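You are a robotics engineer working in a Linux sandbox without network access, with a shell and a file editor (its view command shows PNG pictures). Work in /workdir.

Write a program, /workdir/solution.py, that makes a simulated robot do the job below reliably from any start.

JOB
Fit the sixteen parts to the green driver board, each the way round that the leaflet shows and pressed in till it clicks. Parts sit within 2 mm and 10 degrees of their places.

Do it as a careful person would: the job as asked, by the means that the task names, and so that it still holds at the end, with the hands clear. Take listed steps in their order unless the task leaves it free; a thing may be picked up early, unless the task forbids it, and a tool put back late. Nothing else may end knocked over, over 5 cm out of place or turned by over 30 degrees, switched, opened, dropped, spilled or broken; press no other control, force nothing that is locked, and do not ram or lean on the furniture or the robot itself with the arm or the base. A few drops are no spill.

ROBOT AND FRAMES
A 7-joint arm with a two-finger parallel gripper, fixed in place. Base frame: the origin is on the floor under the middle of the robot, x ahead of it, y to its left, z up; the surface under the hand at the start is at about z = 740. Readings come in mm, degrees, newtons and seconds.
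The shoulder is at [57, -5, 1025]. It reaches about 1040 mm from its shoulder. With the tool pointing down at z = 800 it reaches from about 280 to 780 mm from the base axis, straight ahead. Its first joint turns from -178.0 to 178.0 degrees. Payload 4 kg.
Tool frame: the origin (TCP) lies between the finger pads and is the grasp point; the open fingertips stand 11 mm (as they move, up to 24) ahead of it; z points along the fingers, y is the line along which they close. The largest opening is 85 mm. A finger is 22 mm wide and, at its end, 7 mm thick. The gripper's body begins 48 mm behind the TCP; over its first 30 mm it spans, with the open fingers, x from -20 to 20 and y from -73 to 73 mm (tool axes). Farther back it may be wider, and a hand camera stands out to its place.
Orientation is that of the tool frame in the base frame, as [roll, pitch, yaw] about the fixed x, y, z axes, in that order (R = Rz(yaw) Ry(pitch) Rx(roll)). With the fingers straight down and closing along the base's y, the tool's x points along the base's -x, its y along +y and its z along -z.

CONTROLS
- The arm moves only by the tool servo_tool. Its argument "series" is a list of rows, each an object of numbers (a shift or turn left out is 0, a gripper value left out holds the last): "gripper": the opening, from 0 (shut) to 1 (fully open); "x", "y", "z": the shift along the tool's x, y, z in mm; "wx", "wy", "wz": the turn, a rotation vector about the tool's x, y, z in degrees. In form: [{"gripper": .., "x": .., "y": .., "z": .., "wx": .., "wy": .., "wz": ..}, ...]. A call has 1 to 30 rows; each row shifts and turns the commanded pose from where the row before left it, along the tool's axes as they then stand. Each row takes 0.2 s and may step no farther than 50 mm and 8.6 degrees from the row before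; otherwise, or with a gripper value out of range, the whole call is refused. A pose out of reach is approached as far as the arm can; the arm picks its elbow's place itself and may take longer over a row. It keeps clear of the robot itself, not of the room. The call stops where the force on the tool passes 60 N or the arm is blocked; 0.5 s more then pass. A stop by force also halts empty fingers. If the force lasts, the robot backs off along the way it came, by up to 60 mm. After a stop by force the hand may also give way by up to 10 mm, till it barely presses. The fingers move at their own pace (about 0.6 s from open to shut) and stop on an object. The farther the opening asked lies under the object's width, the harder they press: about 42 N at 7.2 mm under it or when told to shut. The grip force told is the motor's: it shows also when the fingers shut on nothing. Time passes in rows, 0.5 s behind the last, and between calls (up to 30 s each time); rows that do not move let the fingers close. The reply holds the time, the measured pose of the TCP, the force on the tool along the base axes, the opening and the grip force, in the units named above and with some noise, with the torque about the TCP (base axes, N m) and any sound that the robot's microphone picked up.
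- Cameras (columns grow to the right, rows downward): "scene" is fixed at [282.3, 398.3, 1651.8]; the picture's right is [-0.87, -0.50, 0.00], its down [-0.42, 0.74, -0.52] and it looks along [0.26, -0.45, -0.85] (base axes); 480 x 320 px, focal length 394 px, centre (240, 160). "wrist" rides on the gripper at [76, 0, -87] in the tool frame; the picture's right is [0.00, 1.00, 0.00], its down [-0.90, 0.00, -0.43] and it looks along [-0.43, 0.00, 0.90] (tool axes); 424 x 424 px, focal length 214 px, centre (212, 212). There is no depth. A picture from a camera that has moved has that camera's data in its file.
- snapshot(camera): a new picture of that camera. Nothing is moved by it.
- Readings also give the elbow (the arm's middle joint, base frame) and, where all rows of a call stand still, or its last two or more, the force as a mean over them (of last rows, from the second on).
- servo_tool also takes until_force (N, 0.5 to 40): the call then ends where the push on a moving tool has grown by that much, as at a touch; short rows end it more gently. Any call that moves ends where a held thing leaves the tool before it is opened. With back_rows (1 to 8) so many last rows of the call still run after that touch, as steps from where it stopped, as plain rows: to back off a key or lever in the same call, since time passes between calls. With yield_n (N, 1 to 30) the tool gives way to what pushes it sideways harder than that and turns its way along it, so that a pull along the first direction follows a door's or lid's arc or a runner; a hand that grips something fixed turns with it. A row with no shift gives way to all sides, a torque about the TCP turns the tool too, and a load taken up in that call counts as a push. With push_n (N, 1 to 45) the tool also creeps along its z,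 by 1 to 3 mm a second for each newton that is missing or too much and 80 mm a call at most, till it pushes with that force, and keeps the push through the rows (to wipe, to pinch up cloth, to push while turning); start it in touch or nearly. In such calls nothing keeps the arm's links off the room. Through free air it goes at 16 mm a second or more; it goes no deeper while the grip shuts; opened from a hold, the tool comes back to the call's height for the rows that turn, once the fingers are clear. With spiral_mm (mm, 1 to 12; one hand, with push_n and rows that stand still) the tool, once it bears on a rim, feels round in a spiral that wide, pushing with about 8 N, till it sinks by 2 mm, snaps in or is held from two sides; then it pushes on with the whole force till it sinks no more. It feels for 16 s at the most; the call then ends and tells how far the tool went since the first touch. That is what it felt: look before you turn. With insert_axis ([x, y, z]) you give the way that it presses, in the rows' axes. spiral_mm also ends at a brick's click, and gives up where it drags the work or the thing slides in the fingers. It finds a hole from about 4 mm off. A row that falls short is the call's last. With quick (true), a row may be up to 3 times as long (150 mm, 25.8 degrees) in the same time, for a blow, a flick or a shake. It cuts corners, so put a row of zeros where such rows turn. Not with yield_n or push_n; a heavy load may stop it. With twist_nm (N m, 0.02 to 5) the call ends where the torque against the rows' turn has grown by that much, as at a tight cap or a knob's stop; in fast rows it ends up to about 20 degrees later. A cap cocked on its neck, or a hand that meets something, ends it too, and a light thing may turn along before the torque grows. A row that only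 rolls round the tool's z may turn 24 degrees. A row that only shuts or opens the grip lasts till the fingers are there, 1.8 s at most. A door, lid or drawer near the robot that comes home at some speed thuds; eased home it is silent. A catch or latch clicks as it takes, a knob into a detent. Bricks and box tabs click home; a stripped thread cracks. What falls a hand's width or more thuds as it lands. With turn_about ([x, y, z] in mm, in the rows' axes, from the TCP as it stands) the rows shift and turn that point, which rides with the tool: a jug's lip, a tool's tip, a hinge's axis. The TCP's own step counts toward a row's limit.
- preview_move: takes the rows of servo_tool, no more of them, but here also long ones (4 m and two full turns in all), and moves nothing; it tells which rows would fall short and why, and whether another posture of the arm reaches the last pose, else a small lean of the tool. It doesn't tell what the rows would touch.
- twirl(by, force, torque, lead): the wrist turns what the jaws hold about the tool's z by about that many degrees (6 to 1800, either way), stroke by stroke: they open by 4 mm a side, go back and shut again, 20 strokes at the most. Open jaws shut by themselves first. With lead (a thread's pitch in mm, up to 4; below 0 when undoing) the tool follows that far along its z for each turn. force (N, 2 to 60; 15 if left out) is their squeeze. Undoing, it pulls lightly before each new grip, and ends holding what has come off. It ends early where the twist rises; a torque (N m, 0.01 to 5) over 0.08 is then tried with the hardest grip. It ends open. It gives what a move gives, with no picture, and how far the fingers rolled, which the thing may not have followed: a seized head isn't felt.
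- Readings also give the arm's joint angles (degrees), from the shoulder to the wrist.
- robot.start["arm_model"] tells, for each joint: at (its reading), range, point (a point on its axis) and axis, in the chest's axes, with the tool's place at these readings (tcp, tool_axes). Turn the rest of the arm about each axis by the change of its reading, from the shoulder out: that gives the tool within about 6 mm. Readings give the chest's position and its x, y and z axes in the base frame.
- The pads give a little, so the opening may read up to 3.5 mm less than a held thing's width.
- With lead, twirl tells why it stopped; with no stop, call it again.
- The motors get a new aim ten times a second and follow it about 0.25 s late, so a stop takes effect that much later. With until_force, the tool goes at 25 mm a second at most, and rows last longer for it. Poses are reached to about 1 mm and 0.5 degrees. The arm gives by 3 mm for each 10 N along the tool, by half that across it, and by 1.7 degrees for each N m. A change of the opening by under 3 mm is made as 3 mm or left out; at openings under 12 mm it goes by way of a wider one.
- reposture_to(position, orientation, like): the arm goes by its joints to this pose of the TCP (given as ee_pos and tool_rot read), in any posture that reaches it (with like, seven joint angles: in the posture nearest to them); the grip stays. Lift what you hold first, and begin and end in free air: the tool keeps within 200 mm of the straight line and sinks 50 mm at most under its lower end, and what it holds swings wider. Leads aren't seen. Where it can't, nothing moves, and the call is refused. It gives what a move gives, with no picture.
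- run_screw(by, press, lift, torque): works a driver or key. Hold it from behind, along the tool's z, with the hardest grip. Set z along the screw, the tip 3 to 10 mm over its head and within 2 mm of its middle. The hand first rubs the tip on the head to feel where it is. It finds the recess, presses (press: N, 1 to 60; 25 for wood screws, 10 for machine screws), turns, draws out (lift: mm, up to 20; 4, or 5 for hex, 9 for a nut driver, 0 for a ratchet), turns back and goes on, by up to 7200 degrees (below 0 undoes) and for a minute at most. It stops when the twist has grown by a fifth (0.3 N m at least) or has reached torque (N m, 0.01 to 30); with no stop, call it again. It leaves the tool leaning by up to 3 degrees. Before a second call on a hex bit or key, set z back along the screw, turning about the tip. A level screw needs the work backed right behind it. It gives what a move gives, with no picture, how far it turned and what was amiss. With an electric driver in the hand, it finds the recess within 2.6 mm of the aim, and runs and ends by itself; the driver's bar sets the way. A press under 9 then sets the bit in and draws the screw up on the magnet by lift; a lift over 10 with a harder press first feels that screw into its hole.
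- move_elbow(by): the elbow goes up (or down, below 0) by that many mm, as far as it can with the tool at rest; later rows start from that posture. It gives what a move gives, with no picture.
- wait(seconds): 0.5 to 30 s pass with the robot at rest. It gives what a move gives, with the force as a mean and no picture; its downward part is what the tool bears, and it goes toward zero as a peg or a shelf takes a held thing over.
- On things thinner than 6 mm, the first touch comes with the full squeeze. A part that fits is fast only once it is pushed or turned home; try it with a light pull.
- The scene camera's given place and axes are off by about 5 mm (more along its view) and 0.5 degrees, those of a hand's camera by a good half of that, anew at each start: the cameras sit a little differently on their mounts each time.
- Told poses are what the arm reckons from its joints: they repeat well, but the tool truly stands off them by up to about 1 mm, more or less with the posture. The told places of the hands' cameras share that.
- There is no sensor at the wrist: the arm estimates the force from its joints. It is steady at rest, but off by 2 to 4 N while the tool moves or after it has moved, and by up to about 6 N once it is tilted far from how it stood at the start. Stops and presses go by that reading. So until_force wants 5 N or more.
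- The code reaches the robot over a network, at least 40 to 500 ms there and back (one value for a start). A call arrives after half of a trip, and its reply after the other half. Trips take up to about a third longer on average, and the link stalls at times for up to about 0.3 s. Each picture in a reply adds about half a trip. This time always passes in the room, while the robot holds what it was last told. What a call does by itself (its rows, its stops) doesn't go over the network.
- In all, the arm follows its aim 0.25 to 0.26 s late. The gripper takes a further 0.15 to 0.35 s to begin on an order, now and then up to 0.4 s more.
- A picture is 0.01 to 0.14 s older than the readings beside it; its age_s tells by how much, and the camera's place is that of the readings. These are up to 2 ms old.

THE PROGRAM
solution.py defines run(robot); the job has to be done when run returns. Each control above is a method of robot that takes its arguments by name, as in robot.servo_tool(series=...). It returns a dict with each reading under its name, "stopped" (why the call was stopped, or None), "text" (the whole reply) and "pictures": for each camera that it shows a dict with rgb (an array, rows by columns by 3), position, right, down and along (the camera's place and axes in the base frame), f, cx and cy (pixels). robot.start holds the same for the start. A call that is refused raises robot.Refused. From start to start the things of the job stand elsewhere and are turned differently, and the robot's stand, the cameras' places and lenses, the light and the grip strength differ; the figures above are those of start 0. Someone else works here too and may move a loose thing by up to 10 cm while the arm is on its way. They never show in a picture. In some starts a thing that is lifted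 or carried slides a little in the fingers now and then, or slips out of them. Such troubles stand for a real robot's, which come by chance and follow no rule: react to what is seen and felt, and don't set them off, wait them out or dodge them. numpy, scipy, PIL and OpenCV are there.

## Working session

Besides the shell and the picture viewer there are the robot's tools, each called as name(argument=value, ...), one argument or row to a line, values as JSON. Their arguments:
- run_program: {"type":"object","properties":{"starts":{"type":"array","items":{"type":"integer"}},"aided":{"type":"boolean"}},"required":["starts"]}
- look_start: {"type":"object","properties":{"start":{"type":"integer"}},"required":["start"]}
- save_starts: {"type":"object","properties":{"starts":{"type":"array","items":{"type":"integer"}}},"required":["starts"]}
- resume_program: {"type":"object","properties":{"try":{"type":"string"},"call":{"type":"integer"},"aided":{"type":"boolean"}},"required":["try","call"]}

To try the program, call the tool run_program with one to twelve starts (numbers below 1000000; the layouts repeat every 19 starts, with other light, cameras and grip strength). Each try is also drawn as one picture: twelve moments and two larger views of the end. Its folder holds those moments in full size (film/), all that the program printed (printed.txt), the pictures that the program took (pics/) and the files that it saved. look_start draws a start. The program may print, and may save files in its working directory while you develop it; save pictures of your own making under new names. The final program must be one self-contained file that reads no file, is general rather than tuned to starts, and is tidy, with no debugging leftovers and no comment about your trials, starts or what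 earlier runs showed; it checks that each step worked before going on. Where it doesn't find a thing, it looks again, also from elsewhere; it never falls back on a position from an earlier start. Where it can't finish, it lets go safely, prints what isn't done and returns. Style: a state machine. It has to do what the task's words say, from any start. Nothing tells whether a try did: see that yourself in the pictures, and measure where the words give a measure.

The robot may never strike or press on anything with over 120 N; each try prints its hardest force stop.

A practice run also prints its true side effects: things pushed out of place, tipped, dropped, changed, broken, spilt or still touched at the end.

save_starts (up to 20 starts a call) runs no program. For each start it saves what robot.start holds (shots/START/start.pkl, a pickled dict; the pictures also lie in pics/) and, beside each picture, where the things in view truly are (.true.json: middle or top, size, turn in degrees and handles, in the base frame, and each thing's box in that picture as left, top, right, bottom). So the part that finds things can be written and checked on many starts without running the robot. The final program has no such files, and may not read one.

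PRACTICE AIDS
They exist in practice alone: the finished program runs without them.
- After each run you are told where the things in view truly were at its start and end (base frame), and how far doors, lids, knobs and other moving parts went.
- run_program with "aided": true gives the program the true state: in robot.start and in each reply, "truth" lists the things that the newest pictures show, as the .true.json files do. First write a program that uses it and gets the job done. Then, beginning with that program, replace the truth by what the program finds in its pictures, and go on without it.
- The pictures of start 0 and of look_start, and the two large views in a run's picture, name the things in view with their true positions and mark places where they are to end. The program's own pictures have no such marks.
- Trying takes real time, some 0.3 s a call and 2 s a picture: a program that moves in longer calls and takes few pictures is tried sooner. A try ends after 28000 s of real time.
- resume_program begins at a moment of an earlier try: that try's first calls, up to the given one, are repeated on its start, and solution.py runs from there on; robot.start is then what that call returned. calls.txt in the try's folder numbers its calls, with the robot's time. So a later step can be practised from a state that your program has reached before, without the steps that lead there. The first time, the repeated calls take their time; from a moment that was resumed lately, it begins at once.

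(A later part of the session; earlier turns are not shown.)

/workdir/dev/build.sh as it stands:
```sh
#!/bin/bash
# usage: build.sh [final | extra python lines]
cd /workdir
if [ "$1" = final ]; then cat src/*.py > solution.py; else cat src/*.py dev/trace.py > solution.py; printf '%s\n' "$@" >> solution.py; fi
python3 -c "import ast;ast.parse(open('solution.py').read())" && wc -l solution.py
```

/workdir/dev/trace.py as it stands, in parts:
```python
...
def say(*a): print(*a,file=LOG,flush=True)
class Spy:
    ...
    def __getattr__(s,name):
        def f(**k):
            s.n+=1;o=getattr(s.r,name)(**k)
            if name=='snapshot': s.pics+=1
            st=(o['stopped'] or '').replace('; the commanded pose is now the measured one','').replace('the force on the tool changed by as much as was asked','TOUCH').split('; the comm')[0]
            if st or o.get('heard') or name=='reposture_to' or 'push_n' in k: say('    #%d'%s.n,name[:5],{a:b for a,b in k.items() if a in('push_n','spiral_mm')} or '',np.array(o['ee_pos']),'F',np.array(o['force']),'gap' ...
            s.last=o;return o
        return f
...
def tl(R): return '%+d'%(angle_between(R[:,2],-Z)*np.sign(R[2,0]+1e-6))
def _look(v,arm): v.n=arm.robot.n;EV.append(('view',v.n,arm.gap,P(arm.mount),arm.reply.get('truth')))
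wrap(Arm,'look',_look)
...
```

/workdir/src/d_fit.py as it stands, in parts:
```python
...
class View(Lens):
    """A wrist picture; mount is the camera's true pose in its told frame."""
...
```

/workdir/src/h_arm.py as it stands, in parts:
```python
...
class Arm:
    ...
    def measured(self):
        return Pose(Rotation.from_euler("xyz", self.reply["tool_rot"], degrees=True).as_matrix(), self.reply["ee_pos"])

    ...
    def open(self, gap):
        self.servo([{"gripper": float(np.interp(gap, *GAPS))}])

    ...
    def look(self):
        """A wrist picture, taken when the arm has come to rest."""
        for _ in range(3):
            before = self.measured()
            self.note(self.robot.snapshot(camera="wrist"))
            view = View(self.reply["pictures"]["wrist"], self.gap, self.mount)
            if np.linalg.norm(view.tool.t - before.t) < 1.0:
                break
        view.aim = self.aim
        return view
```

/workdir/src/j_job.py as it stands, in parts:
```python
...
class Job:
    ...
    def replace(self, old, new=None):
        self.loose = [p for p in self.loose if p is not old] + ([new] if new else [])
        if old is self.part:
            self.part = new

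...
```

```bash
cd /workdir && cat src/j_job.py
```

```text
# --------------------------------------------------------------------------- the job

SURVEY = [(550, 0, (-330, -60, 210, 480)), (650, 15, (360, 100, -160, -380)), (770, 25, (-260, -30, 200, 430))]
SURVEY_SHIFTS = [(0, 0, 1000), (-45, 70, 965), (-70, -60, 980), (-130, 20, 955)]
PROBES = [(0, 0), (0.7, 0), (-0.7, 0), (0, 0.7), (0, -0.7), (1.3, 0), (-1.3, 0)]
HOVER = 2.5
PICKS_PER_ROUND, ROUNDS = 12, 2


class Job:
    """A state machine: each state is a method that does one step, checks it and gives the next state."""

    def __init__(self, robot):
        self.arm = Arm(robot)
        self.board = self.ground = self.socket = self.part = self.hold = self.last_place = None
        self.loose, self.fitted, self.mirages = [], {}, []
        self.tries, self.surveys, self.round = collections.Counter(), 0, 1

    # ---- what is known

    def bodies(self, without=None):
        """The shapes and poses of the sockets and of all parts but one."""
        return ([(s.shape, self.board @ s.mouth) for s in SOCKETS] + [(SHAPES[s.kind], self.board @ pose) for s, pose in self.fitted.items()]
                + [(p.shape, p.pose) for p in self.loose if p is not without])

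    def obstacles(self, without=None):
        if self.ground is None:
            return Obstacles(Relief(np.full(Relief.SIZE, BOARD_TOP + 30, "f4")))
        return Obstacles(self.ground.relief.with_bodies([(BOARD_SHAPE, self.board)] + self.bodies(without)))

    def bedding(self):
        """The relief that loose parts rest on."""
        return self.ground.relief.with_bodies([(BOARD_SHAPE, self.board)] + self.bodies()[:len(SOCKETS) + len(self.fitted)])

    def evidences(self, views, without=None):
        bodies = self.bodies(without)
        return [Evidence(view, self.ground, self.board, bodies) for view in views]

    def missing(self):
        return collections.Counter(s.kind for s in SOCKETS if s not in self.fitted) - collections.Counter(p.kind for p in self.loose)

    def replace(self, old, new=None):
        self.loose = [p for p in self.loose if p is not old] + ([new] if new else [])
        if old is self.part:
            self.part = new

    def spot_missing(self, views):
        """Adds the parts that these views show and that are not known yet."""
        def is_new(part):
            return not any(map(part.overlaps, self.loose)) and not any(
                kind == part.kind and np.linalg.norm(place - part.middle) < 12 for kind, place in self.mirages)

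        while self.missing() and (found := spot_parts(self.evidences(views), self.missing(), self.ground, self.bedding(), is_new)):
            self.loose += found

    def study(self, part, views):
        """Sightings, the best first, of a loose part from the views that show its place."""
        evidences, bedding = showing(self.evidences(views, part), part.middle, 6), self.bedding()
        if not evidences:
            return []
        axes, middles, _ = search(part.kind, evidences, part.middle, bedding)
        axes, middles = np.vstack([axes, part.pose.R[None]]), np.vstack([middles, part.middle])
        return locate(part.kind, evidences, axes, middles, bedding, self.bodies(part))

    def track_board(self, views, others=(), rough=False):
        """Follows the board in new views. Tells whether it is there."""
        others = [(p.shape, p.pose) for p in self.loose] + list(others)
        for softs in ((1.5, 1, 0.7, 0.7), (None, None, 2.2, 1.5, 1, 0.7, 0.7))[rough:]:
            board, _, misfit = fit_board(views, self.board, softs, self.fitted, others)
            if misfit < BOARD_MISFIT:
                self.board = board
                return True
        return False

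    def track_held(self, view):
        """Follows the part in the fingers. Tells whether it is there."""
        if self.arm.gap < 2.5:
            return False
        part, moved = in_hand(self.socket.kind, self.evidences([view])[0], self.gripped, self.bodies())
        self.hold = view.tool.inv() @ part.pose
        if moved:
            self.gripped = self.hold
        return True

    def offset(self, pose):
        """A part's pose in the frame of the socket's mouth."""
        return (self.board @ Pose(self.twin, self.socket.mouth.t)).inv() @ pose

    # ---- looking

    def look_at(self, place, earlier=(), distance=110):
        """A view of a place from a new side, as a list; empty if the camera cannot get there."""
        obstacles = self.obstacles()
        pose = viewpoint(place, obstacles, self.arm.aim, earlier, distance)
        return [self.arm.look()] if pose and self.arm.travel(pose, obstacles, gap=OPEN) else []

    def look_around(self, places, distance):
        views = []
        for place in places:
            views += self.look_at(place, views, distance)
        return views

    def look_over_board(self, count):
        return self.look_around([self.board @ (x, 0, 0) for x in np.linspace(-50, 50, count)], 160)

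    def look_over_table(self):
        views, obstacles = [], self.obstacles()
        shift = np.array(SURVEY_SHIFTS[self.surveys % len(SURVEY_SHIFTS)])
        self.surveys += 1
        for x, lean, ys in SURVEY:
            for y in ys:
                axes = pointing_down(0, leaning(lean, 0))
                if self.arm.travel(Pose(axes, shift + (x, min(y, 480 - shift[1]), 0) - axes @ CAMERA_IN_TOOL.t), obstacles, gap=OPEN):
                    views.append(self.arm.look())
        return views

    # ---- states: finding things

    def survey(self):
        """Finds the tray, the leaflet, the board and the parts, and calibrates the camera's mount on the board."""
        views = self.look_over_table()
        board, tray = spot_board(views), find_tray(views)
        leaflet = tray and (find_leaflet(views, tray) or tray @ Pose(turn(LEAFLET_LEAN * Y), (TRAY_SHAPE.hi[0] + 20, 0, 0)))
        if board and tray:
            self.board, self.ground = board, Ground(views, tray, leaflet)
            if near := self.look_over_board(5):
                board = fit_board(near, board, (None,), self.fitted)[0]
                self.board, self.arm.mount, misfit = fit_board(near + views, board, (None, None, 2.2, 1.5, 1, 0.7, 0.7), self.fitted, calibrate=True)
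                if misfit < BOARD_MISFIT:
                    self.ground, self.loose = Ground(views, find_tray(views) or tray, leaflet), []
                    self.spot_missing(views + near)
                    return self.choose
        self.tries["survey"] += 1
        return self.survey if self.tries["survey"] < 5 else self.leave

    def choose(self):
        """Takes up the next empty socket in the leaflet's order, and a part for it."""
        waiting = [s for s in SOCKETS if s not in self.fitted and self.tries[s] < PICKS_PER_ROUND * self.round]
        if not waiting:
            return self.review
        if waiting[0] is not self.socket:
            self.socket, self.searches = waiting[0], 0
        parts = [p for p in self.loose if p.kind == self.socket.kind]
        if not parts:
            return self.seek
        on_board = {p: (np.abs((self.board.inv() @ p.middle)[:2]) < BOARD_SHAPE.hi[:2]).all() for p in parts}
        self.part = min(parts, key=lambda p: (not on_board[p], np.linalg.norm(p.middle - self.arm.aim.t) + 300 * self.doubt() * RANDOM.random()))
        return self.inspect

    def doubt(self):
        """How much chance is let into the plans, so that what has failed is not done again the same way."""
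        return min(1.5 * self.tries["failures", self.socket], 6)

    def failed(self, state):
        self.tries["failures", self.socket] += 1
        return state

    def seek(self):
        """Looks for a part that is not where it was: first around its last place, then all over the table."""
        self.searches += 1
        if self.last_place is not None:
            places = [self.last_place + turn(bearing * Z) @ X * 45 for bearing in (0, 120, 240)]
            views, self.last_place = self.look_around(places, 190), None
        elif self.searches < 8:
            views = self.look_over_table() + self.look_over_board(2)
            if not self.track_board(views, rough=True):
                return self.survey
            self.loose = [p for p in self.loose if (near := showing(self.evidences(views, p), p.middle, 3))
                          and Sighting(p.kind, p.pose, None, 0.17, near, None).support > 0]
        else:
            self.tries[self.socket] = PICKS_PER_ROUND * self.round
            return self.choose
        self.spot_missing(views)
        return self.choose

    def inspect(self):
        """Looks at the part from several sides until it is sure how it lies, and at its neighbours with it."""
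        views = []
        for count in range(1, 7):
            views += self.look_at(self.part.middle, views)
            if count == 1:
                continue
            sightings = self.study(self.part, views)
            if not sightings or not sightings[0].is_real():
                self.mirages.append((self.part.kind, self.part.middle))
                self.last_place = self.part.middle
                self.replace(self.part)
                self.spot_missing(views)
                self.tries[self.socket] += 0.5
                return self.choose
            self.replace(self.part, sightings[0])
            if count == 2:
                self.spot_missing(views)
                for other in [p for p in self.loose if p is not self.part and np.linalg.norm(p.middle - self.part.middle) < 65]:
                    if (seen := self.study(other, views)) and not seen[0].overlaps(self.part):
                        self.replace(other, seen[0] if seen[0].is_real() else None)
            elif lead(sightings) > 0.1 - 0.015 * (count - 3) and self.part.misfit < 0.45:
                break
        self.mirages = [m for m in self.mirages if m[0] != self.part.kind]
        return self.pick

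    # ---- states: handling a part

    def pick(self):
        """Chooses a grasp, checks the part's place from just above it, and takes it."""
        self.tries[self.socket] += 1
        arm, part, obstacles = self.arm, self.part, self.obstacles(self.part)
        sunk = np.clip(self.bedding().clearance(part.pose @ part.shape.tips), -2, 2)
        part.pose = part.pose.shifted(-sunk * Z)
        self.plan = Plan(self.socket, self.board, obstacles)
        choice, rough = self.plan.first_grasp(part.pose, obstacles, self.doubt()), False
        if choice is None or self.tries["failures", self.socket] % 4 == 3:
            choice, rough = rough_grasp(part, obstacles, self.doubt()), True
            if choice is None or self.tries["failures", self.socket] % 4 == 2:
                return self.drag
        _, grasp, self.width, slack = choice
        tool = part.pose @ grasp
        fingers = tool @ hand_points(self.width, slack)[0]
        gap, self.away = obstacles.fine.clearance(fingers), unit(Z - tool.R[2, 1] * tool.R[:, 1])
        height = max((part.pose @ part.shape.tips)[:, 2].max() - fingers[:, 2].min() + 6, 14)
        if not arm.travel(tool.shifted(height * self.away), self.obstacles(), gap=self.width + 2 * slack):
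            return self.failed(self.inspect)

        view, expected = arm.look(), part.pose.shifted(sunk / 2 * Z)
        prior = (expected, information(Pose(t=part.middle), expected.t, (0.8, 0.8, 0.5), (1.5, 1.5, 1.5)))
        seen = Sighting(part.kind, *refine(part.kind, [view], expected, self.bodies(part), prior=prior), self.evidences([view], part), None)
        if seen.support < 0.15 * part.support or np.linalg.norm(seen.middle - part.middle) > 4:
            return self.failed(self.inspect)

        tool = seen.pose @ grasp
        arm.reach(tool.shifted(height * self.away), view, rest=0)
        reached = arm.reach(tool.shifted(3 * self.away), view, rest=0)
        if reached and not arm.reach(tool.shifted(-(gap + 2 if gap < 1 else 0) * self.away), view, 0.7):
            arm.shift(max(gap, 0.3) * self.away)
        if reached:
            tool = arm.measured()
            arm.open(0)
        gripped = reached and arm.gap > 2.5
        if not gripped:
            arm.open(self.width + 2 * slack)
        arm.shift(8 * self.away, 4, rest=0)
        arm.shift(24 * Z, rest=2)
        if not gripped:
            return self.failed(self.inspect)
        self.replace(part)
        self.last_place = part.middle
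        hold = tool.inv() @ seen.pose
        hold = Pose(swing(hold.R @ grasp.R[:, 1], Y) @ hold.R, hold @ part.shape.middle) @ Pose(t=-part.shape.middle)
        self.hold = self.gripped = hold.shifted(-(hold @ grasp.t)[1] * Y)
        return self.put_aside if rough or not -3.2 < arm.gap - self.width < 2.2 else self.weigh

    def drag(self):
        """Slides a part that cannot be gripped to a better place, with the shut fingertips on its top."""
        arm, part, obstacles = self.arm, self.part, self.obstacles(self.part)
        points = part.pose @ lattice(part.shape.solids, 1.5)
        points = points[np.linalg.norm((points - part.pose @ weight_middle(part.kind))[:, :2], axis=1) < 4]
        tool = poking(points[points[:, 2].argmax()], obstacles, arm.aim.R)
        shift = dragging(part, self.ground, obstacles, self.doubt())
        if tool and shift is not None and arm.travel(tool.shifted(12 * Z), self.obstacles(), gap=0):
            arm.follow([tool.shifted(-6 * Z)], 1.5, until_force=TOUCH)
            arm.shift(shift, 3, push_n=5, insert_axis=(arm.aim.R.T @ -Z).tolist())
            arm.withdraw(35 * Z)
            part.pose, part.middle = part.pose.shifted(shift / 2), part.middle + shift / 2
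        return self.failed(self.inspect)

    def weigh(self):
        """Sees how the part sits in the fingers, and decides whether it can go in like that."""
        if not self.track_held(self.arm.look()):
            return self.lost
        obstacles = self.obstacles()
        cost, self.twin = self.plan.entry(self.hold, self.width, obstacles)
        if cost >= REGRASP:
            spots = free_spots(self.ground, obstacles, self.arm.aim.t)
            other, self.place = self.plan.staging(self.hold, self.width, spots, obstacles, self.doubt())
            if other < cost:
                return self.stage
        self.misses = 0
        return self.carry if np.isfinite(cost) else self.failed(self.put_aside)

    def load(self):
        return self.hold @ lattice(SHAPES[self.socket.kind].solids, 5)

    def stage(self):
        """Sets the part down on another side, or turned, for a better grasp."""
        arm = self.arm
        if not arm.travel((self.place @ self.hold.inv()).shifted(14 * Z), self.obstacles(), self.load()):
            return self.failed(self.put_aside)
        view = arm.look()
        if not self.track_held(view):
            return self.lost
        return self.set_down(self.place @ self.hold.inv(), view)

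    def put_aside(self):
        """Sets the part down as it hangs, on free ground."""
        arm, obstacles = self.arm, self.obstacles()
        if arm.gap > 2.5:
            tool = setting_down(arm.aim, self.load(), free_spots(self.ground, obstacles, arm.aim.t), self.width, obstacles)
            if arm.travel(tool.shifted(16 * Z), obstacles, self.load()):
                return self.set_down(tool, arm.look())
            self.tries["stuck"] += 1
            if arm.gap > 2.5:
                return self.put_aside if self.tries["stuck"] < 12 else self.leave
        return self.lost

    def set_down(self, tool, view):
        arm, kind = self.arm, self.socket.kind
        if arm.reach(tool.shifted(4 * Z), view, rest=0):
            arm.reach(tool.shifted(-4 * Z), view, 0.7)
        if arm.gap < 2.5:
            return self.lost
        pose = arm.measured() @ self.hold
        arm.open(max(self.width, arm.gap) + 2 * WIDE)
        arm.withdraw(35 * unit(Z - tool.R[2, 1] * tool.R[:, 1]))
        self.part = Sighting(kind, pose, None, 0.17, self.evidences([view]), None)
        self.loose.append(self.part)
        self.hold = None
        return self.inspect

    def lost(self):
        """The part has left the fingers: it is looked for below them."""
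        self.hold, self.last_place, self.searches = None, np.array([*(self.arm.aim @ (0, 0, 20))[:2], FOAM]), 0
        self.mirages = []
        self.arm.shift(max(BOARD_TOP + 85 - self.arm.aim.t[2], 0) * Z)
        return self.seek

    # ---- states: fitting a part

    def over_socket(self, height, probe=(0, 0)):
        """The tool pose that holds the part this high over its socket, moved by a probe towards and across the camera."""
        tool = self.board @ Pose(self.twin, self.socket.mouth.t + height * Z) @ self.hold.inv()
        across = tool.R[:, 1]
        return tool.shifted(probe[0] * np.cross(across, self.board.R[:, 2]) + probe[1] * across)

    def observe(self):
        """A view in which the held part and the board are followed, and the state to go to if one of them is gone."""
        view = self.arm.look()
        if not self.track_held(view):
            return view, self.lost
        if not self.track_board([view], [(SHAPES[self.socket.kind], view.tool @ self.hold)]):
            return view, self.failed(self.resurvey)
        return view, None

    def resurvey(self):
        if self.hold:
            self.put_aside()
        return self.survey

    def carry(self):
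        """Brings the part over its socket."""
        if not self.arm.travel(self.over_socket(30), self.obstacles(), self.load()):
            return self.failed(self.put_aside) if self.arm.gap > 2.5 else self.lost
        self.view, trouble = self.observe()
        return trouble or self.align

    def align(self):
        """Steers the pins to the socket's mouth by what the camera sees of both."""
        probe, shape = PROBES[self.misses % len(PROBES)], SHAPES[self.socket.kind]
        for _ in range(5):
            cost, twin = self.plan.entry(self.hold, self.width, self.obstacles())
            if not np.isfinite(cost) or not np.allclose(twin, self.twin):
                self.arm.shift(25 * Z)
                return self.failed(self.put_aside)
            self.arm.reach(self.over_socket(HOVER, probe), self.view, 5, rest=2)
            self.view, trouble = self.observe()
            if trouble:
                self.arm.shift(25 * Z)
                return trouble
            pins = corners(shape.lo * (0.8, 0.8, 0), shape.hi * (0.8, 0.8, 0))
            error = (self.over_socket(HOVER, probe) @ self.hold) @ pins - (self.view.tool @ self.hold) @ pins
            if np.abs(error[:, :2]).max() < 0.3 and np.abs(error[:, 2]).max() < 1:
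                break
        return self.insert

    def insert(self):
        """Lowers the pins into the socket, as far as they go without force."""
        arm, board = self.arm, self.board
        arm.reach(self.over_socket(-BARRIER - 0.4, PROBES[self.misses % len(PROBES)]), self.view, 0.8)
        view, trouble = self.observe()
        if trouble == self.lost:
            return trouble
        if not trouble and self.offset(view.tool @ self.hold).t[2] < -1.7:
            return self.release if self.socket.kind in MODULE_TOPS else self.seat
        self.misses += 1
        self.board = board
        if self.misses > len(PROBES):
            arm.withdraw(30 * Z)
            return self.failed(self.put_aside)
        arm.shift((BARRIER + HOVER) * Z, 2, rest=2)
        self.view, trouble = self.observe()
        return trouble or self.align

    def seat(self):
        """Pushes the gripped part home."""
        down = -self.board.R[:, 2]
        if any(self.arm.push(down, force) for force in (24, 31)):
            self.tries["clicked", self.socket] = 1
        self.arm.push(down, 2, 8)
        return self.release

    def release(self):
        arm = self.arm
        arm.open(arm.gap + 3.5)
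        arm.withdraw(self.board.R[:, 2] * (SHAPES[self.socket.kind].hi[2] + 12))
        self.hold, self.presses = None, 0
        return self.verify

    def verify(self):
        """Looks whether the part is home, still stands proud in its socket or has fallen over."""
        arm, socket, kind = self.arm, self.socket, self.socket.kind
        arm.open(45)
        views, clicked = [arm.look()], self.tries["clicked", socket]
        for _ in range(3):
            poses = [self.board @ Pose(self.twin, socket.mouth.t - depth * Z) for depth in (6, BARRIER)]
            self.track_board(views, [(SHAPES[kind], poses[not clicked])])
            evidences, options = self.evidences(views), []
            for depth in (6, BARRIER):
                pose = self.board @ Pose(self.twin, socket.mouth.t - depth * Z)
                prior = (pose, information(pose, pose.t, (0.5, 0.5, 3), (6, 6, 2)))
                options.append(Sighting(kind, *refine(kind, views, pose, self.bodies(), prior=prior), evidences, None))
            part = max(options, key=lambda s: s.rating)
            offset = self.offset(part.pose)
            inside = part.support > 0 and part.misfit < 0.6 and np.linalg.norm(offset.t[:2]) < 1.6 and offset.t[2] < -1.2 and offset.angle_to(Pose()) < 11
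            if inside and offset.t[2] < -4.3 and (clicked or self.presses >= 2):
                self.fitted[socket] = Pose(self.twin, socket.home.t)
                return self.choose
            if inside and self.presses < 3 and (not clicked or len(views) > 2):
                self.part = part
                return self.press
            views += self.look_at(part.middle, views)
        self.part, self.tries["clicked", socket] = part, 0
        self.loose.append(part)
        return self.failed(self.inspect)

    def press(self):
        """Presses the part home with the shut fingertips."""
        arm, kind, down = self.arm, self.socket.kind, -self.board.R[:, 2]
        top = self.board @ (self.socket.mouth.t + self.twin @ MODULE_TOPS.get(kind, (0, 0, SHAPES[kind].hi[2])) - 6 * Z)
        tool = poking(top, self.obstacles(), arm.aim.R)
        self.presses += 1
        self.loose.append(self.part)
        ready = tool and arm.travel(tool.shifted(-16 * down), self.obstacles(), gap=0, margin=6)
        self.loose.pop()
        if ready:
            arm.follow([tool.shifted(-5 * down)], 3, until_force=TOUCH)
            if any(arm.push(down, force) for force in (22, 28 + 4 * self.presses)):
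                self.tries["clicked", self.socket] = 1
            arm.withdraw(-40 * down)
        return self.verify

    # ---- states: ending

    def review(self):
        """Looks the board over, and goes back to sockets that are still empty."""
        self.round += 1
        return self.choose if len(self.fitted) < len(SOCKETS) and self.round <= ROUNDS else self.leave

    def leave(self):
        """Lets go, takes the hand clear and tells what is not done."""
        arm = self.arm
        if self.hold and arm.gap > 2.5:
            arm.shift(-90 * Z, 4, until_force=TOUCH)
            arm.open(arm.gap + 2 * WIDE)
        arm.shift(max(BOARD_TOP + 130 - arm.aim.t[2], 0) * Z)
        arm.open(OPEN)
        left = [s.kind for s in SOCKETS if s not in self.fitted]
        print("Not fitted: " + ", ".join(left) + "." if left else "All sixteen parts are fitted.")


def run(robot):
    state = Job(robot).survey
    while state:
        state = state()
```

```bash
cd /workdir && python3 - <<'E'
import re
p='src/h_arm.py';s=open(p).read()
a=s.index('        for _ in range(3):\n            before = self.measured()');b=s.index('        view.aim = self.aim')
s=s[:a]+'''        before = self.measured()
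        for _ in range(3):
            view = View(self.robot.snapshot(camera="wrist")["pictures"]["wrist"], self.gap, self.mount)
            if np.linalg.norm(view.tool.t - before.t) < 1.0:
                break
            before = view.tool
'''+s[b:]
open(p,'w').write(s)
p='dev/trace.py';s=open(p).read()
s=s.replace("if name=='snapshot': s.pics+=1","if name=='snapshot':\n                s.pics+=1;s.truth=o.get('truth')\n                if o.get('heard'): say('    #%d snap heard'%s.n,o['heard'])\n                return o")
s=s.replace("arm.reply.get('truth')","arm.robot.truth")
open(p,'w').write(s)
E
dev/build.sh "BUDGET=420"
```

```text
2127 solution.py
```

run_program(
  starts=[0,1,3],
  aided=true,
)

```text
start 0: the program ran to its end; ended at 3448 s after 1648 calls; force stops 0; side effects: none; picture: runs/015_start0/film.png
truly, at the start (base frame, mm): driver board middle [514.0, -128.0, 761.0], turned 59.0 degrees; controller module middle [762.0, -160.0, 756.0], turned -137.0 degrees; pulse timer chip middle [693.0, 250.0, 760.0], turned -136.0 degrees; power module middle [694.0, -102.0, 759.0], turned -63.0 degrees; capacitor middle [550.0, -338.0, 757.0], turned 56.0 degrees; motor driver middle [742.0, 79.0, 759.0], turned 28.0 degrees; terminal plug middle [532.0, 130.0, 757.0], turned 172.0 degrees; motor driver middle [623.0, 54.0, 759.0], turned 152.0 degrees; terminal plug middle [610.0, 298.0, 759.0], turned 2.0 degrees; motor driver middle [590.0, 224.0, 765.0], turned -25.0 degrees; terminal plug middle [610.0, 331.0, 750.0], turned -118.0 degrees; motor driver middle [474.0, 161.0, 750.0], turned 163.0 degrees; terminal plug middle [534.0, 215.0, 759.0], turned 146.0 degrees; relay middle [798.0, -55.0, 765.0], turned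 -114.0 degrees; red fuse middle [672.0, -397.0, 747.0], turned 96.0 degrees; relay middle [794.0, -369.0, 765.0], turned 150.0 degrees
truly, at the end (base frame, mm): driver board middle [514.0, -128.0, 761.0], turned 59.0 degrees; controller module middle [417.0, -322.0, 747.0], turned 82.0 degrees; pulse timer chip middle [693.0, 250.0, 760.0], turned -136.0 degrees; power module middle [694.0, -102.0, 759.0], turned -63.0 degrees; capacitor middle [550.0, -338.0, 757.0], turned 56.0 degrees; motor driver middle [742.0, 79.0, 759.0], turned 28.0 degrees; terminal plug middle [532.0, 130.0, 757.0], turned 172.0 degrees; motor driver middle [623.0, 54.0, 759.0], turned 152.0 degrees; terminal plug middle [610.0, 298.0, 759.0], turned 2.0 degrees; motor driver middle [590.0, 224.0, 765.0], turned -25.0 degrees; terminal plug middle [610.0, 331.0, 750.0], turned -118.0 degrees; motor driver middle [474.0, 161.0, 750.0], turned 163.0 degrees; terminal plug middle [534.0, 215.0, 759.0], turned 146.0 degrees; relay middle [798.0, -55.0, 765.0], turned -114.0 degrees; red fuse middle [672.0, -397.0, 747.0], turned 96.0 degrees; relay middle [794.0, -369.0, 765.0], turned 150.0 degrees
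Not fitted: controller, chip, capacitor, power module, driver, driver, driver, driver, plug, plug, plug, plug, yellow fuse, red fuse, relay, relay.
fitted 0 calls 1648 pics 399 real 2192 cpu 166 sim 3448 fails {0: 3}

start 1: the program ran to its end; ended at 1800 s after 953 calls; force stops 0; side effects: none; picture: runs/015_start1/film.png
truly, at the start (base frame, mm): driver board middle [586.0, 146.0, 761.0], turned 100.0 degrees; controller module middle [756.0, 77.0, 756.0], turned 86.0 degrees; pulse timer chip middle [798.0, 392.0, 754.0], turned 56.0 degrees; power module middle [714.0, -23.0, 765.0], turned 88.0 degrees; capacitor middle [683.0, -79.0, 763.0], turned 26.0 degrees; motor driver middle [802.0, 225.0, 759.0], turned -34.0 degrees; terminal plug middle [572.0, 328.0, 765.0], turned 38.0 degrees; motor driver middle [686.0, 510.0, 759.0], turned -18.0 degrees; terminal plug middle [627.0, 363.0, 765.0], turned -122.0 degrees; motor driver middle [553.0, 460.0, 765.0], turned -90.0 degrees; terminal plug middle [520.0, 489.0, 759.0], turned -103.0 degrees; motor driver middle [626.0, 526.0, 750.0], turned -106.0 degrees; terminal plug middle [514.0, 419.0, 759.0], turned 117.0 degrees; relay middle [748.0, 149.0, 765.0], turned 105.0 degrees; red fuse middle [565.0, -172.0, 751.0], turned 139.0 degrees; relay middle [530.0, -143.0, 765.0], turned 129.0 degrees
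truly, at the end (base frame, mm): driver board middle [585.0, 146.0, 761.0], turned 100.0 degrees; controller module middle [374.0, 388.0, 747.0], turned 101.0 degrees; pulse timer chip middle [798.0, 392.0, 754.0], turned 56.0 degrees; power module middle [714.0, -23.0, 765.0], turned 88.0 degrees; capacitor middle [682.0, -79.0, 763.0], turned 26.0 degrees; motor driver middle [802.0, 225.0, 759.0], turned -34.0 degrees; terminal plug middle [572.0, 328.0, 765.0], turned 38.0 degrees; motor driver middle [686.0, 510.0, 759.0], turned -18.0 degrees; terminal plug middle [627.0, 363.0, 765.0], turned -122.0 degrees; motor driver middle [553.0, 460.0, 765.0], turned -90.0 degrees; terminal plug middle [520.0, 489.0, 759.0], turned -103.0 degrees; motor driver middle [626.0, 526.0, 750.0], turned -106.0 degrees; terminal plug middle [514.0, 419.0, 759.0], turned 117.0 degrees; relay middle [748.0, 149.0, 765.0], turned 105.0 degrees; red fuse middle [565.0, -172.0, 751.0], turned 139.0 degrees; relay middle [530.0, -143.0, 765.0], turned 129.0 degrees
Not fitted: controller, chip, capacitor, power module, driver, driver, driver, driver, plug, plug, plug, plug, yellow fuse, red fuse, relay, relay.
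fitted 0 calls 953 pics 279 real 1376 cpu 107 sim 1799 fails {0: 3}

start 3: the program ran to its end; ended at 1602 s after 1106 calls; force stops 0; side effects: none; picture: runs/015_start3/film.png
truly, at the start (base frame, mm): driver board middle [642.0, 37.0, 761.0], turned 178.0 degrees; controller module middle [767.0, 169.0, 756.0], turned -102.0 degrees; pulse timer chip middle [851.0, 312.0, 745.0], turned 81.0 degrees; power module middle [769.0, -152.0, 764.0], turned -71.0 degrees; capacitor middle [623.0, -94.0, 763.0], turned -178.0 degrees; motor driver middle [693.0, 166.0, 759.0], turned 30.0 degrees; terminal plug middle [531.0, 160.0, 759.0], turned 72.0 degrees; motor driver middle [634.0, 413.0, 759.0], turned 157.0 degrees; terminal plug middle [516.0, 283.0, 759.0], turned 43.0 degrees; motor driver middle [494.0, 325.0, 750.0], turned -169.0 degrees; terminal plug middle [611.0, 355.0, 765.0], turned -173.0 degrees; motor driver middle [572.0, 332.0, 765.0], turned -165.0 degrees; terminal plug middle [574.0, 408.0, 757.0], turned 68.0 degrees; relay middle [721.0, -102.0, 771.0], turned 49.0 degrees; red fuse middle [685.0, -277.0, 751.0], turned -172.0 degrees; relay middle [751.0, -327.0, 746.0], turned -87.0 degrees
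truly, at the end (base frame, mm): driver board middle [642.0, 37.0, 761.0], turned 178.0 degrees; controller module middle [542.0, -102.0, 756.0], turned -146.0 degrees; pulse timer chip middle [851.0, 312.0, 745.0], turned 81.0 degrees; power module middle [769.0, -152.0, 764.0], turned -71.0 degrees; capacitor middle [623.0, -94.0, 763.0], turned -178.0 degrees; motor driver middle [693.0, 166.0, 759.0], turned 30.0 degrees; terminal plug middle [531.0, 160.0, 759.0], turned 72.0 degrees; motor driver middle [634.0, 413.0, 759.0], turned 157.0 degrees; terminal plug middle [516.0, 283.0, 759.0], turned 43.0 degrees; motor driver middle [494.0, 325.0, 750.0], turned -169.0 degrees; terminal plug middle [611.0, 355.0, 765.0], turned -173.0 degrees; motor driver middle [572.0, 332.0, 765.0], turned -165.0 degrees; terminal plug middle [574.0, 408.0, 757.0], turned 64.0 degrees; relay middle [721.0, -102.0, 771.0], turned 49.0 degrees; relay middle [751.0, -327.0, 746.0], turned -87.0 degrees; driver project board middle [655.0, 65.0, 751.0], turned -90.0 degrees
Not fitted: controller, chip, capacitor, power module, driver, driver, driver, driver, plug, plug, plug, plug, yellow fuse, red fuse, relay, relay.
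fitted 0 calls 1106 pics 286 real 1332 cpu 120 sim 1601 fails {0: 3}
```

```bash
cd /workdir; wc -l runs/015_start*/x.txt; head -120 runs/015_start0/x.txt | cut -c1-220
```

```text
   900 runs/015_start0/x.txt
   546 runs/015_start1/x.txt
   631 runs/015_start3/x.txt
  2077 total
#0 t0 SURVEY 
   board 5 [2.1 0.3 0.1] [-0.7 -0.   0.8] mis1.00
   board 17 [ 0.2 -0.3 -0.5] [0.8 0.2 0.2] mis0.14
   spotted [('contro', [762, -159, 754]), ('relay', [801, -53, 762]), ('relay', [793, -368, 765]), ('power ', [694, -102, 760]), ('chip', [693, 252, 761]), ('plug', [532, 132, 756]), ('capaci', [550, -338, 756]), ('plug'
#38 t83 CHOOSE 
#38 t83 INSPECT ('controller', 0)
   NO ROUTE [557.5 -56.8 856.3] -41 [-40.1  42.8 -51.4 133.1 131.7  44.2  16.3] -> [ 832.2 -181.9  821.1] -29
    #41 repos  [ 604.7 -128.   909.9] F [-3.6 -0.7 -0.8] gap 85.0  
   study controller 2 [ 762.3 -159.4  756.5] tilt0 sup1324 mis0.27 lead1.00 so0.99
   NO ROUTE [ 799.6 -219.7  819.8] -42 [  -0.8   57.5   32.4   81.1  -91.5   24.3 -110. ] -> [ 814.3 -137.9  817.1] -42
    #49 repos  [ 610.5 -100.9  902.7] F [-0.9 -3.2  0.2] gap 85.0  
   study controller 3 [ 762.3 -159.4  756.3] tilt0 sup1222 mis0.29 lead1.00 so0.99
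#51 t140 PICK 
   grasp 2.2 w18.0 s5.0 tilt+8
   #54 seen [0.1 0.4 0.2] sup1398 mis0.23
#60 t157 WEIGH 
   #61 hand [-0.6 -0.1 -0.5] [1.3 1.2 0. ] sup1017 mis0.29 gap 18.3 
#61 t157 CARRY 
   #63 hand [-0.3  0.1 -0.7] [-0.8 -1.6 -0.3] sup582 mis0.55 gap 18.3 
      offset [0.26, 0.3, 31.95] [ 2.6 -2.7  0.2] F [ 0.7 -1.5 -1.2]
#63 t164 ALIGN 
   #65 hand [-0.6 -0.1 -0.6] [ 0.  -1.5  0.1] sup649 mis0.44 gap 18.3 
   board 1 [-0.2  0.2  1.3] [ 0.8 -0.1  0.3] mis0.10
      offset [0.18, 0.01, 1.83] [-1.2  0.9 -0.9] F [-0.1 -0.4  3.5]
   #67 hand [-0.5 -0.  -0.7] [ 0.9 -1.3  0.3] sup867 mis0.51 gap 18.3 
      offset [0.0, -0.15, 2.63] [-1.1  0.   0. ] F [-1.3 -1.3  0.8]
#67 t170 INSERT 
   #69 hand [-1.3  0.2  0.3] [-0.1 -2.1  0.5] sup873 mis0.50 gap 18.3 
   board 1 [-1.4 -0.2  0.1] [-0.2 -3.1 -0.1] mis0.11
      offset [0.72, 0.15, 0.38] [ 4.1  0.8 -0.5] F [-3.5 -0.5  3.7]
   #71 hand [-0.7  0.1 -0.6] [ 0.4 -1.1  0.2] sup807 mis0.52 gap 18.3 
      offset [-0.19, -0.02, 2.05] [ 0.7 -0.2 -0.1] F [-1.3  2.1 -1.2]
#71 t177 ALIGN 
   #73 hand [-0.4  0.1 -0.8] [-0.6 -1.7 -0. ] sup917 mis0.56 gap 18.3 
   board 1 [-0.3  0.1  1.4] [ 0.9 -0.8  0. ] mis0.11
      offset [0.7, -0.51, 3.75] [1.1 0.3 0.4] F [-1.1 -1.4 -1.7]
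   #75 hand [-0.5 -0.1 -0.7] [ 0.9 -1.9  0.3] sup784 mis0.51 gap 18.3 
      offset [0.77, -0.03, 2.48] [-1.5 -0.  -0.2] F [ 0.9 -0.4  0.6]
#75 t182 INSERT 
   #77 hand [-0.8  0.1 -0.2] [ 0.5 -2.3  0.5] sup968 mis0.56 gap 18.3 
   board 1 [-2.  -0.2  1.1] [ 0.3 -3.7  0. ] mis0.15
      offset [1.65, -0.04, -0.22] [ 3.5  1.8 -0.6] F [-3.3 -0.5  2.4]
   #79 hand [-0.5 -0.  -0.7] [ 0.8 -2.   0.3] sup961 mis0.56 gap 18.3 
      offset [0.64, -0.09, 1.6] [-0.1 -0.9 -0.2] F [-2.7 -0.2 -1. ]
#79 t189 ALIGN 
   #81 hand [-0.7 -0.  -0.3] [ 0.8 -2.7  0.3] sup977 mis0.56 gap 18.3 
      offset [-0.59, -0.03, 2.55] [ 0.3 -0.7  0.1] F [-1.4 -1.8  1.5]
#81 t191 INSERT 
   #83 hand [-0.6  0.1 -0.2] [-0.  -5.3  0.5] sup875 mis0.50 gap 18.3 
   board 1 [-1.8 -0.1  1.9] [ 0.9 -3.6  0.1] mis0.13
      offset [0.92, 0.13, 0.6] [ 3.4 -0.2 -0.4] F [-1.  -0.2  1.2]
   #85 hand [ 0.4 -0.  -1.4] [ 0.7 -4.7  0.3] sup964 mis0.54 gap 18.3 
      offset [-1.35, -0.04, 3.23] [-0.2 -2.4  0.1] F [-2.9 -0.7 -1.2]
#85 t198 ALIGN 
   #87 hand [-0.2  0.  -0.7] [ 0.4 -5.5  0.2] sup800 mis0.46 gap 18.3 
      offset [1.02, 0.13, 2.5] [ 0.2 -0.3  0.1] F [ 0.3 -1.3 -0.4]
   #89 hand [-4.2  0.2  4.2] [-0.  -8.5  0.3] sup973 mis0.48 gap 18.3 MOVED
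      offset [3.06, 0.45, -2.36] [ 0.6 -2.8 -0.1] F [ 2.1 -3.3 -0.6]
   #91 hand [ 1.3 -0.1 -1.4] [1.  1.7 0.1] sup1048 mis0.51 gap 18.3 
      offset [-1.23, 1.63, 2.82] [-0.7  1.6 -0.3] F [ 0.2 -1.8 -1.2]
   #93 hand [ 0.4 -0.  -0.5] [0.6 0.9 0.1] sup1069 mis0.58 gap 18.3 
   board 1 [ 0.   0.1 -1.3] [-0.8  0.2 -0.1] mis0.18
      offset [0.33, 0.6, 2.54] [ 0.3 -1.6  0.2] F [-0.6 -2.9 -2.8]
   #95 hand [ 0.8 -0.1 -0.9] [0.3 1.6 0.1] sup1067 mis0.49 gap 18.3 
      offset [-0.47, 0.58, 3.15] [ 0.1  0.3 -0.4] F [-1.7 -1.2  1.3]
#95 t210 INSERT 
   #97 hand [ 0.9  0.  -1.1] [-0.2  1.4  0. ] sup1043 mis0.50 gap 18.3 
      offset [-0.24, 0.85, -2.03] [ 0.9 -0.3  0.1] F [-1.6 -1.9  1. ]
#97 t214 RELEASE 
#100 t220 VERIFY 
   board 1 [-1.  -0.1  1.6] [0.9 0.  0.1] mis0.15
   #102 seen [-0.8  0.  -3.4] [0.2 4.  0.2] sup1317 mis0.22
   #102 seen [-0.8  0.  -3.1] [0.2 3.9 0.2] sup1306 mis0.22
#102 t222 PRESS 
    #105 servo {'push_n': 22} [ 435.5 -174.9  798.1] F [-6.3  2.1 21.3] gap 0.0  
    #106 servo {'push_n': 32} [ 435.6 -174.9  797.9] F [-8.1  3.4 30.6] gap 0.0  
#109 t238 VERIFY 
   #111 seen [-0.8  0.1 -3.1] [1.2 6.5 0.6] sup1115 mis0.21
   #111 seen [-1.1  0.1 -2.6] [1.2 6.4 0.6] sup1109 mis0.20
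#111 t240 PRESS 
    #114 servo {'push_n': 22} [ 435.2 -175.2  798.1] F [-4.8  3.3 22.7] gap 0.0  
    #115 servo {'push_n': 36} [ 435.4 -175.1  797.8] F [-7.   4.9 34.5] gap 0.0  
#118 t257 VERIFY 
   #120 seen [-0.6  0.3 -2.8] [1.8 6.3 0.5] sup1123 mis0.24
   #120 seen [-0.7  0.3 -2.6] [2.1 6.4 0.4] sup1123 mis0.24
#120 t259 PRESS 
    #123 servo {'push_n': 22} [ 435.4 -175.1  798. ] F [-4.2  1.  21.9] gap 0.0  
    #124 servo {'push_n': 40} [ 435.6 -175.   797.6] F [-7.9  3.7 40.5] gap 0.0  
#127 t276 VERIFY 
   #129 seen [-0.3 -0.3 -3.3] [-0.7  5.3  0.7] sup1098 mis0.22
   #129 seen [-0.4 -0.3 -3.1] [-0.7  5.5  0.7] sup1106 mis0.21
   NO ROUTE [ 435.1 -175.4  821.9] +0 [  9.7  40.9  52.5 111.9 -43.1  49.3 -53.7] -> [ 500.9 -158.6  822.5] -29
    #132 repos  [ 501.2 -158.8  898.8] F [-2.2 -2.   0.4] gap 45.6  
   NO ROUTE [ 501.2 -158.8  898.8] -30 [-19.1  18.6  -2.2 126.3  41.6   7.  133. ] -> [ 500.9 -158.6  822.5] -29
    #135 repos  [ 501.1 -158.9  898.7] F [-2.2 -2.   0.4] gap 45.6  
   #129 seen [-0.3 -0.3 -3.3] [-0.7  5.3  0.7] sup1103 mis0.21
   #129 seen [-0.5 -0.3 -3.1] [-0.6  5.4  0.7] sup1103 mis0.21
   NO ROUTE [ 501.1 -158.9  898.7] -30 [-19.1  18.6  -2.2 126.2  41.6   7.1 133. ] -> [ 500.9 -158.9  822.7] -30
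    #138 repos  [ 501.1 -158.9  898.7] F [-2.2 -2.   0.5] gap 45.6  
   NO ROUTE [ 501.1 -158.9  898.7] -30 [-19.1  18.6  -2.2 126.2  41.6   7.1 133. ] -> [ 500.9 -158.9  822.7] -30
    #141 repos  [ 501.1 -158.9  898.7] F [-2.2 -1.9  0.4] gap 45.6  
   #129 seen [-0.3 -0.3 -3.3] [-0.7  5.3  0.7] sup1101 mis0.21
   #129 seen [-0.4 -0.3 -3.2] [-0.7  5.4  0.7] sup1104 mis0.21
   NO ROUTE [ 501.1 -158.9  898.7] -30 [-19.1  18.6  -2.2 126.2  41.6   7.1 133. ] -> [ 500.8 -157.4  822.2] -29
    #144 repos  [ 500.4 -157.5  898.6] F [-1.2 -1.6  0.8] gap 45.6  
   NO ROUTE [ 500.4 -157.5  898.6] -29 [-20.3  18.6  -3.7 126.1  41.6   7.7 134.1] -> [ 500.8 -157.4  822.2] -29
    #147 repos  [ 500.7 -157.2  898.9] F [-1.2 -1.5  0.8] gap 45.6  
#147 t310 INSPECT ('controller', 0)
   NO ROUTE [ 513.2 -217.7  818.6] -14 [ 11.8  47.1  59.7 111.1 -68.   44.9 -98.1] -> [ 505.9 -126.7  825.5] -29
    #153 repos  [ 505.8 -126.7  908.1] F [ 0.2 -1.8 -0.2] gap 85.0  
   NO ROUTE [ 505.8 -126.7  908.1] -30 [-13.4  17.   -2.3 126.1  45.1  10.6 148.4] -> [ 505.9 -126.7  825.5] -29
    #156 repos  [ 505.8 -126.7  908.1] F [ 0.2 -1.8 -0.2] gap 85.0  
   study controller 1 [ 434.8 -176.8  777. ] tilt6 sup1208 mis0.35 lead1.00 so0.99
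   NO ROUTE [ 505.8 -126.7  908.1] -30 [-13.4  17.1  -2.3 126.1  45.1  10.6 148.4] -> [ 500.1 -152.9  821.7] -29
    #159 repos  [ 499.7 -153.9  901. ] F [-1.4 -1.7  0.3] gap 85.0  
   NO ROUTE [ 499.7 -153.9  901. ] -29 [-16.3  18.    0.1 126.5  38.3   7.4 140. ] -> [ 500.1 -152.9  821.7] -29
    #162 repos  [ 500.1 -153.   900.2] F [-1.7 -2.8  0.2] gap 85.0  
   study controller 1 [ 435.5 -175.9  774.3] tilt3 sup1206 mis0.35 lead1.00 so0.99
#162 t351 PICK 
   grasp 2.7 w18.0 s5.0 tilt-3
```

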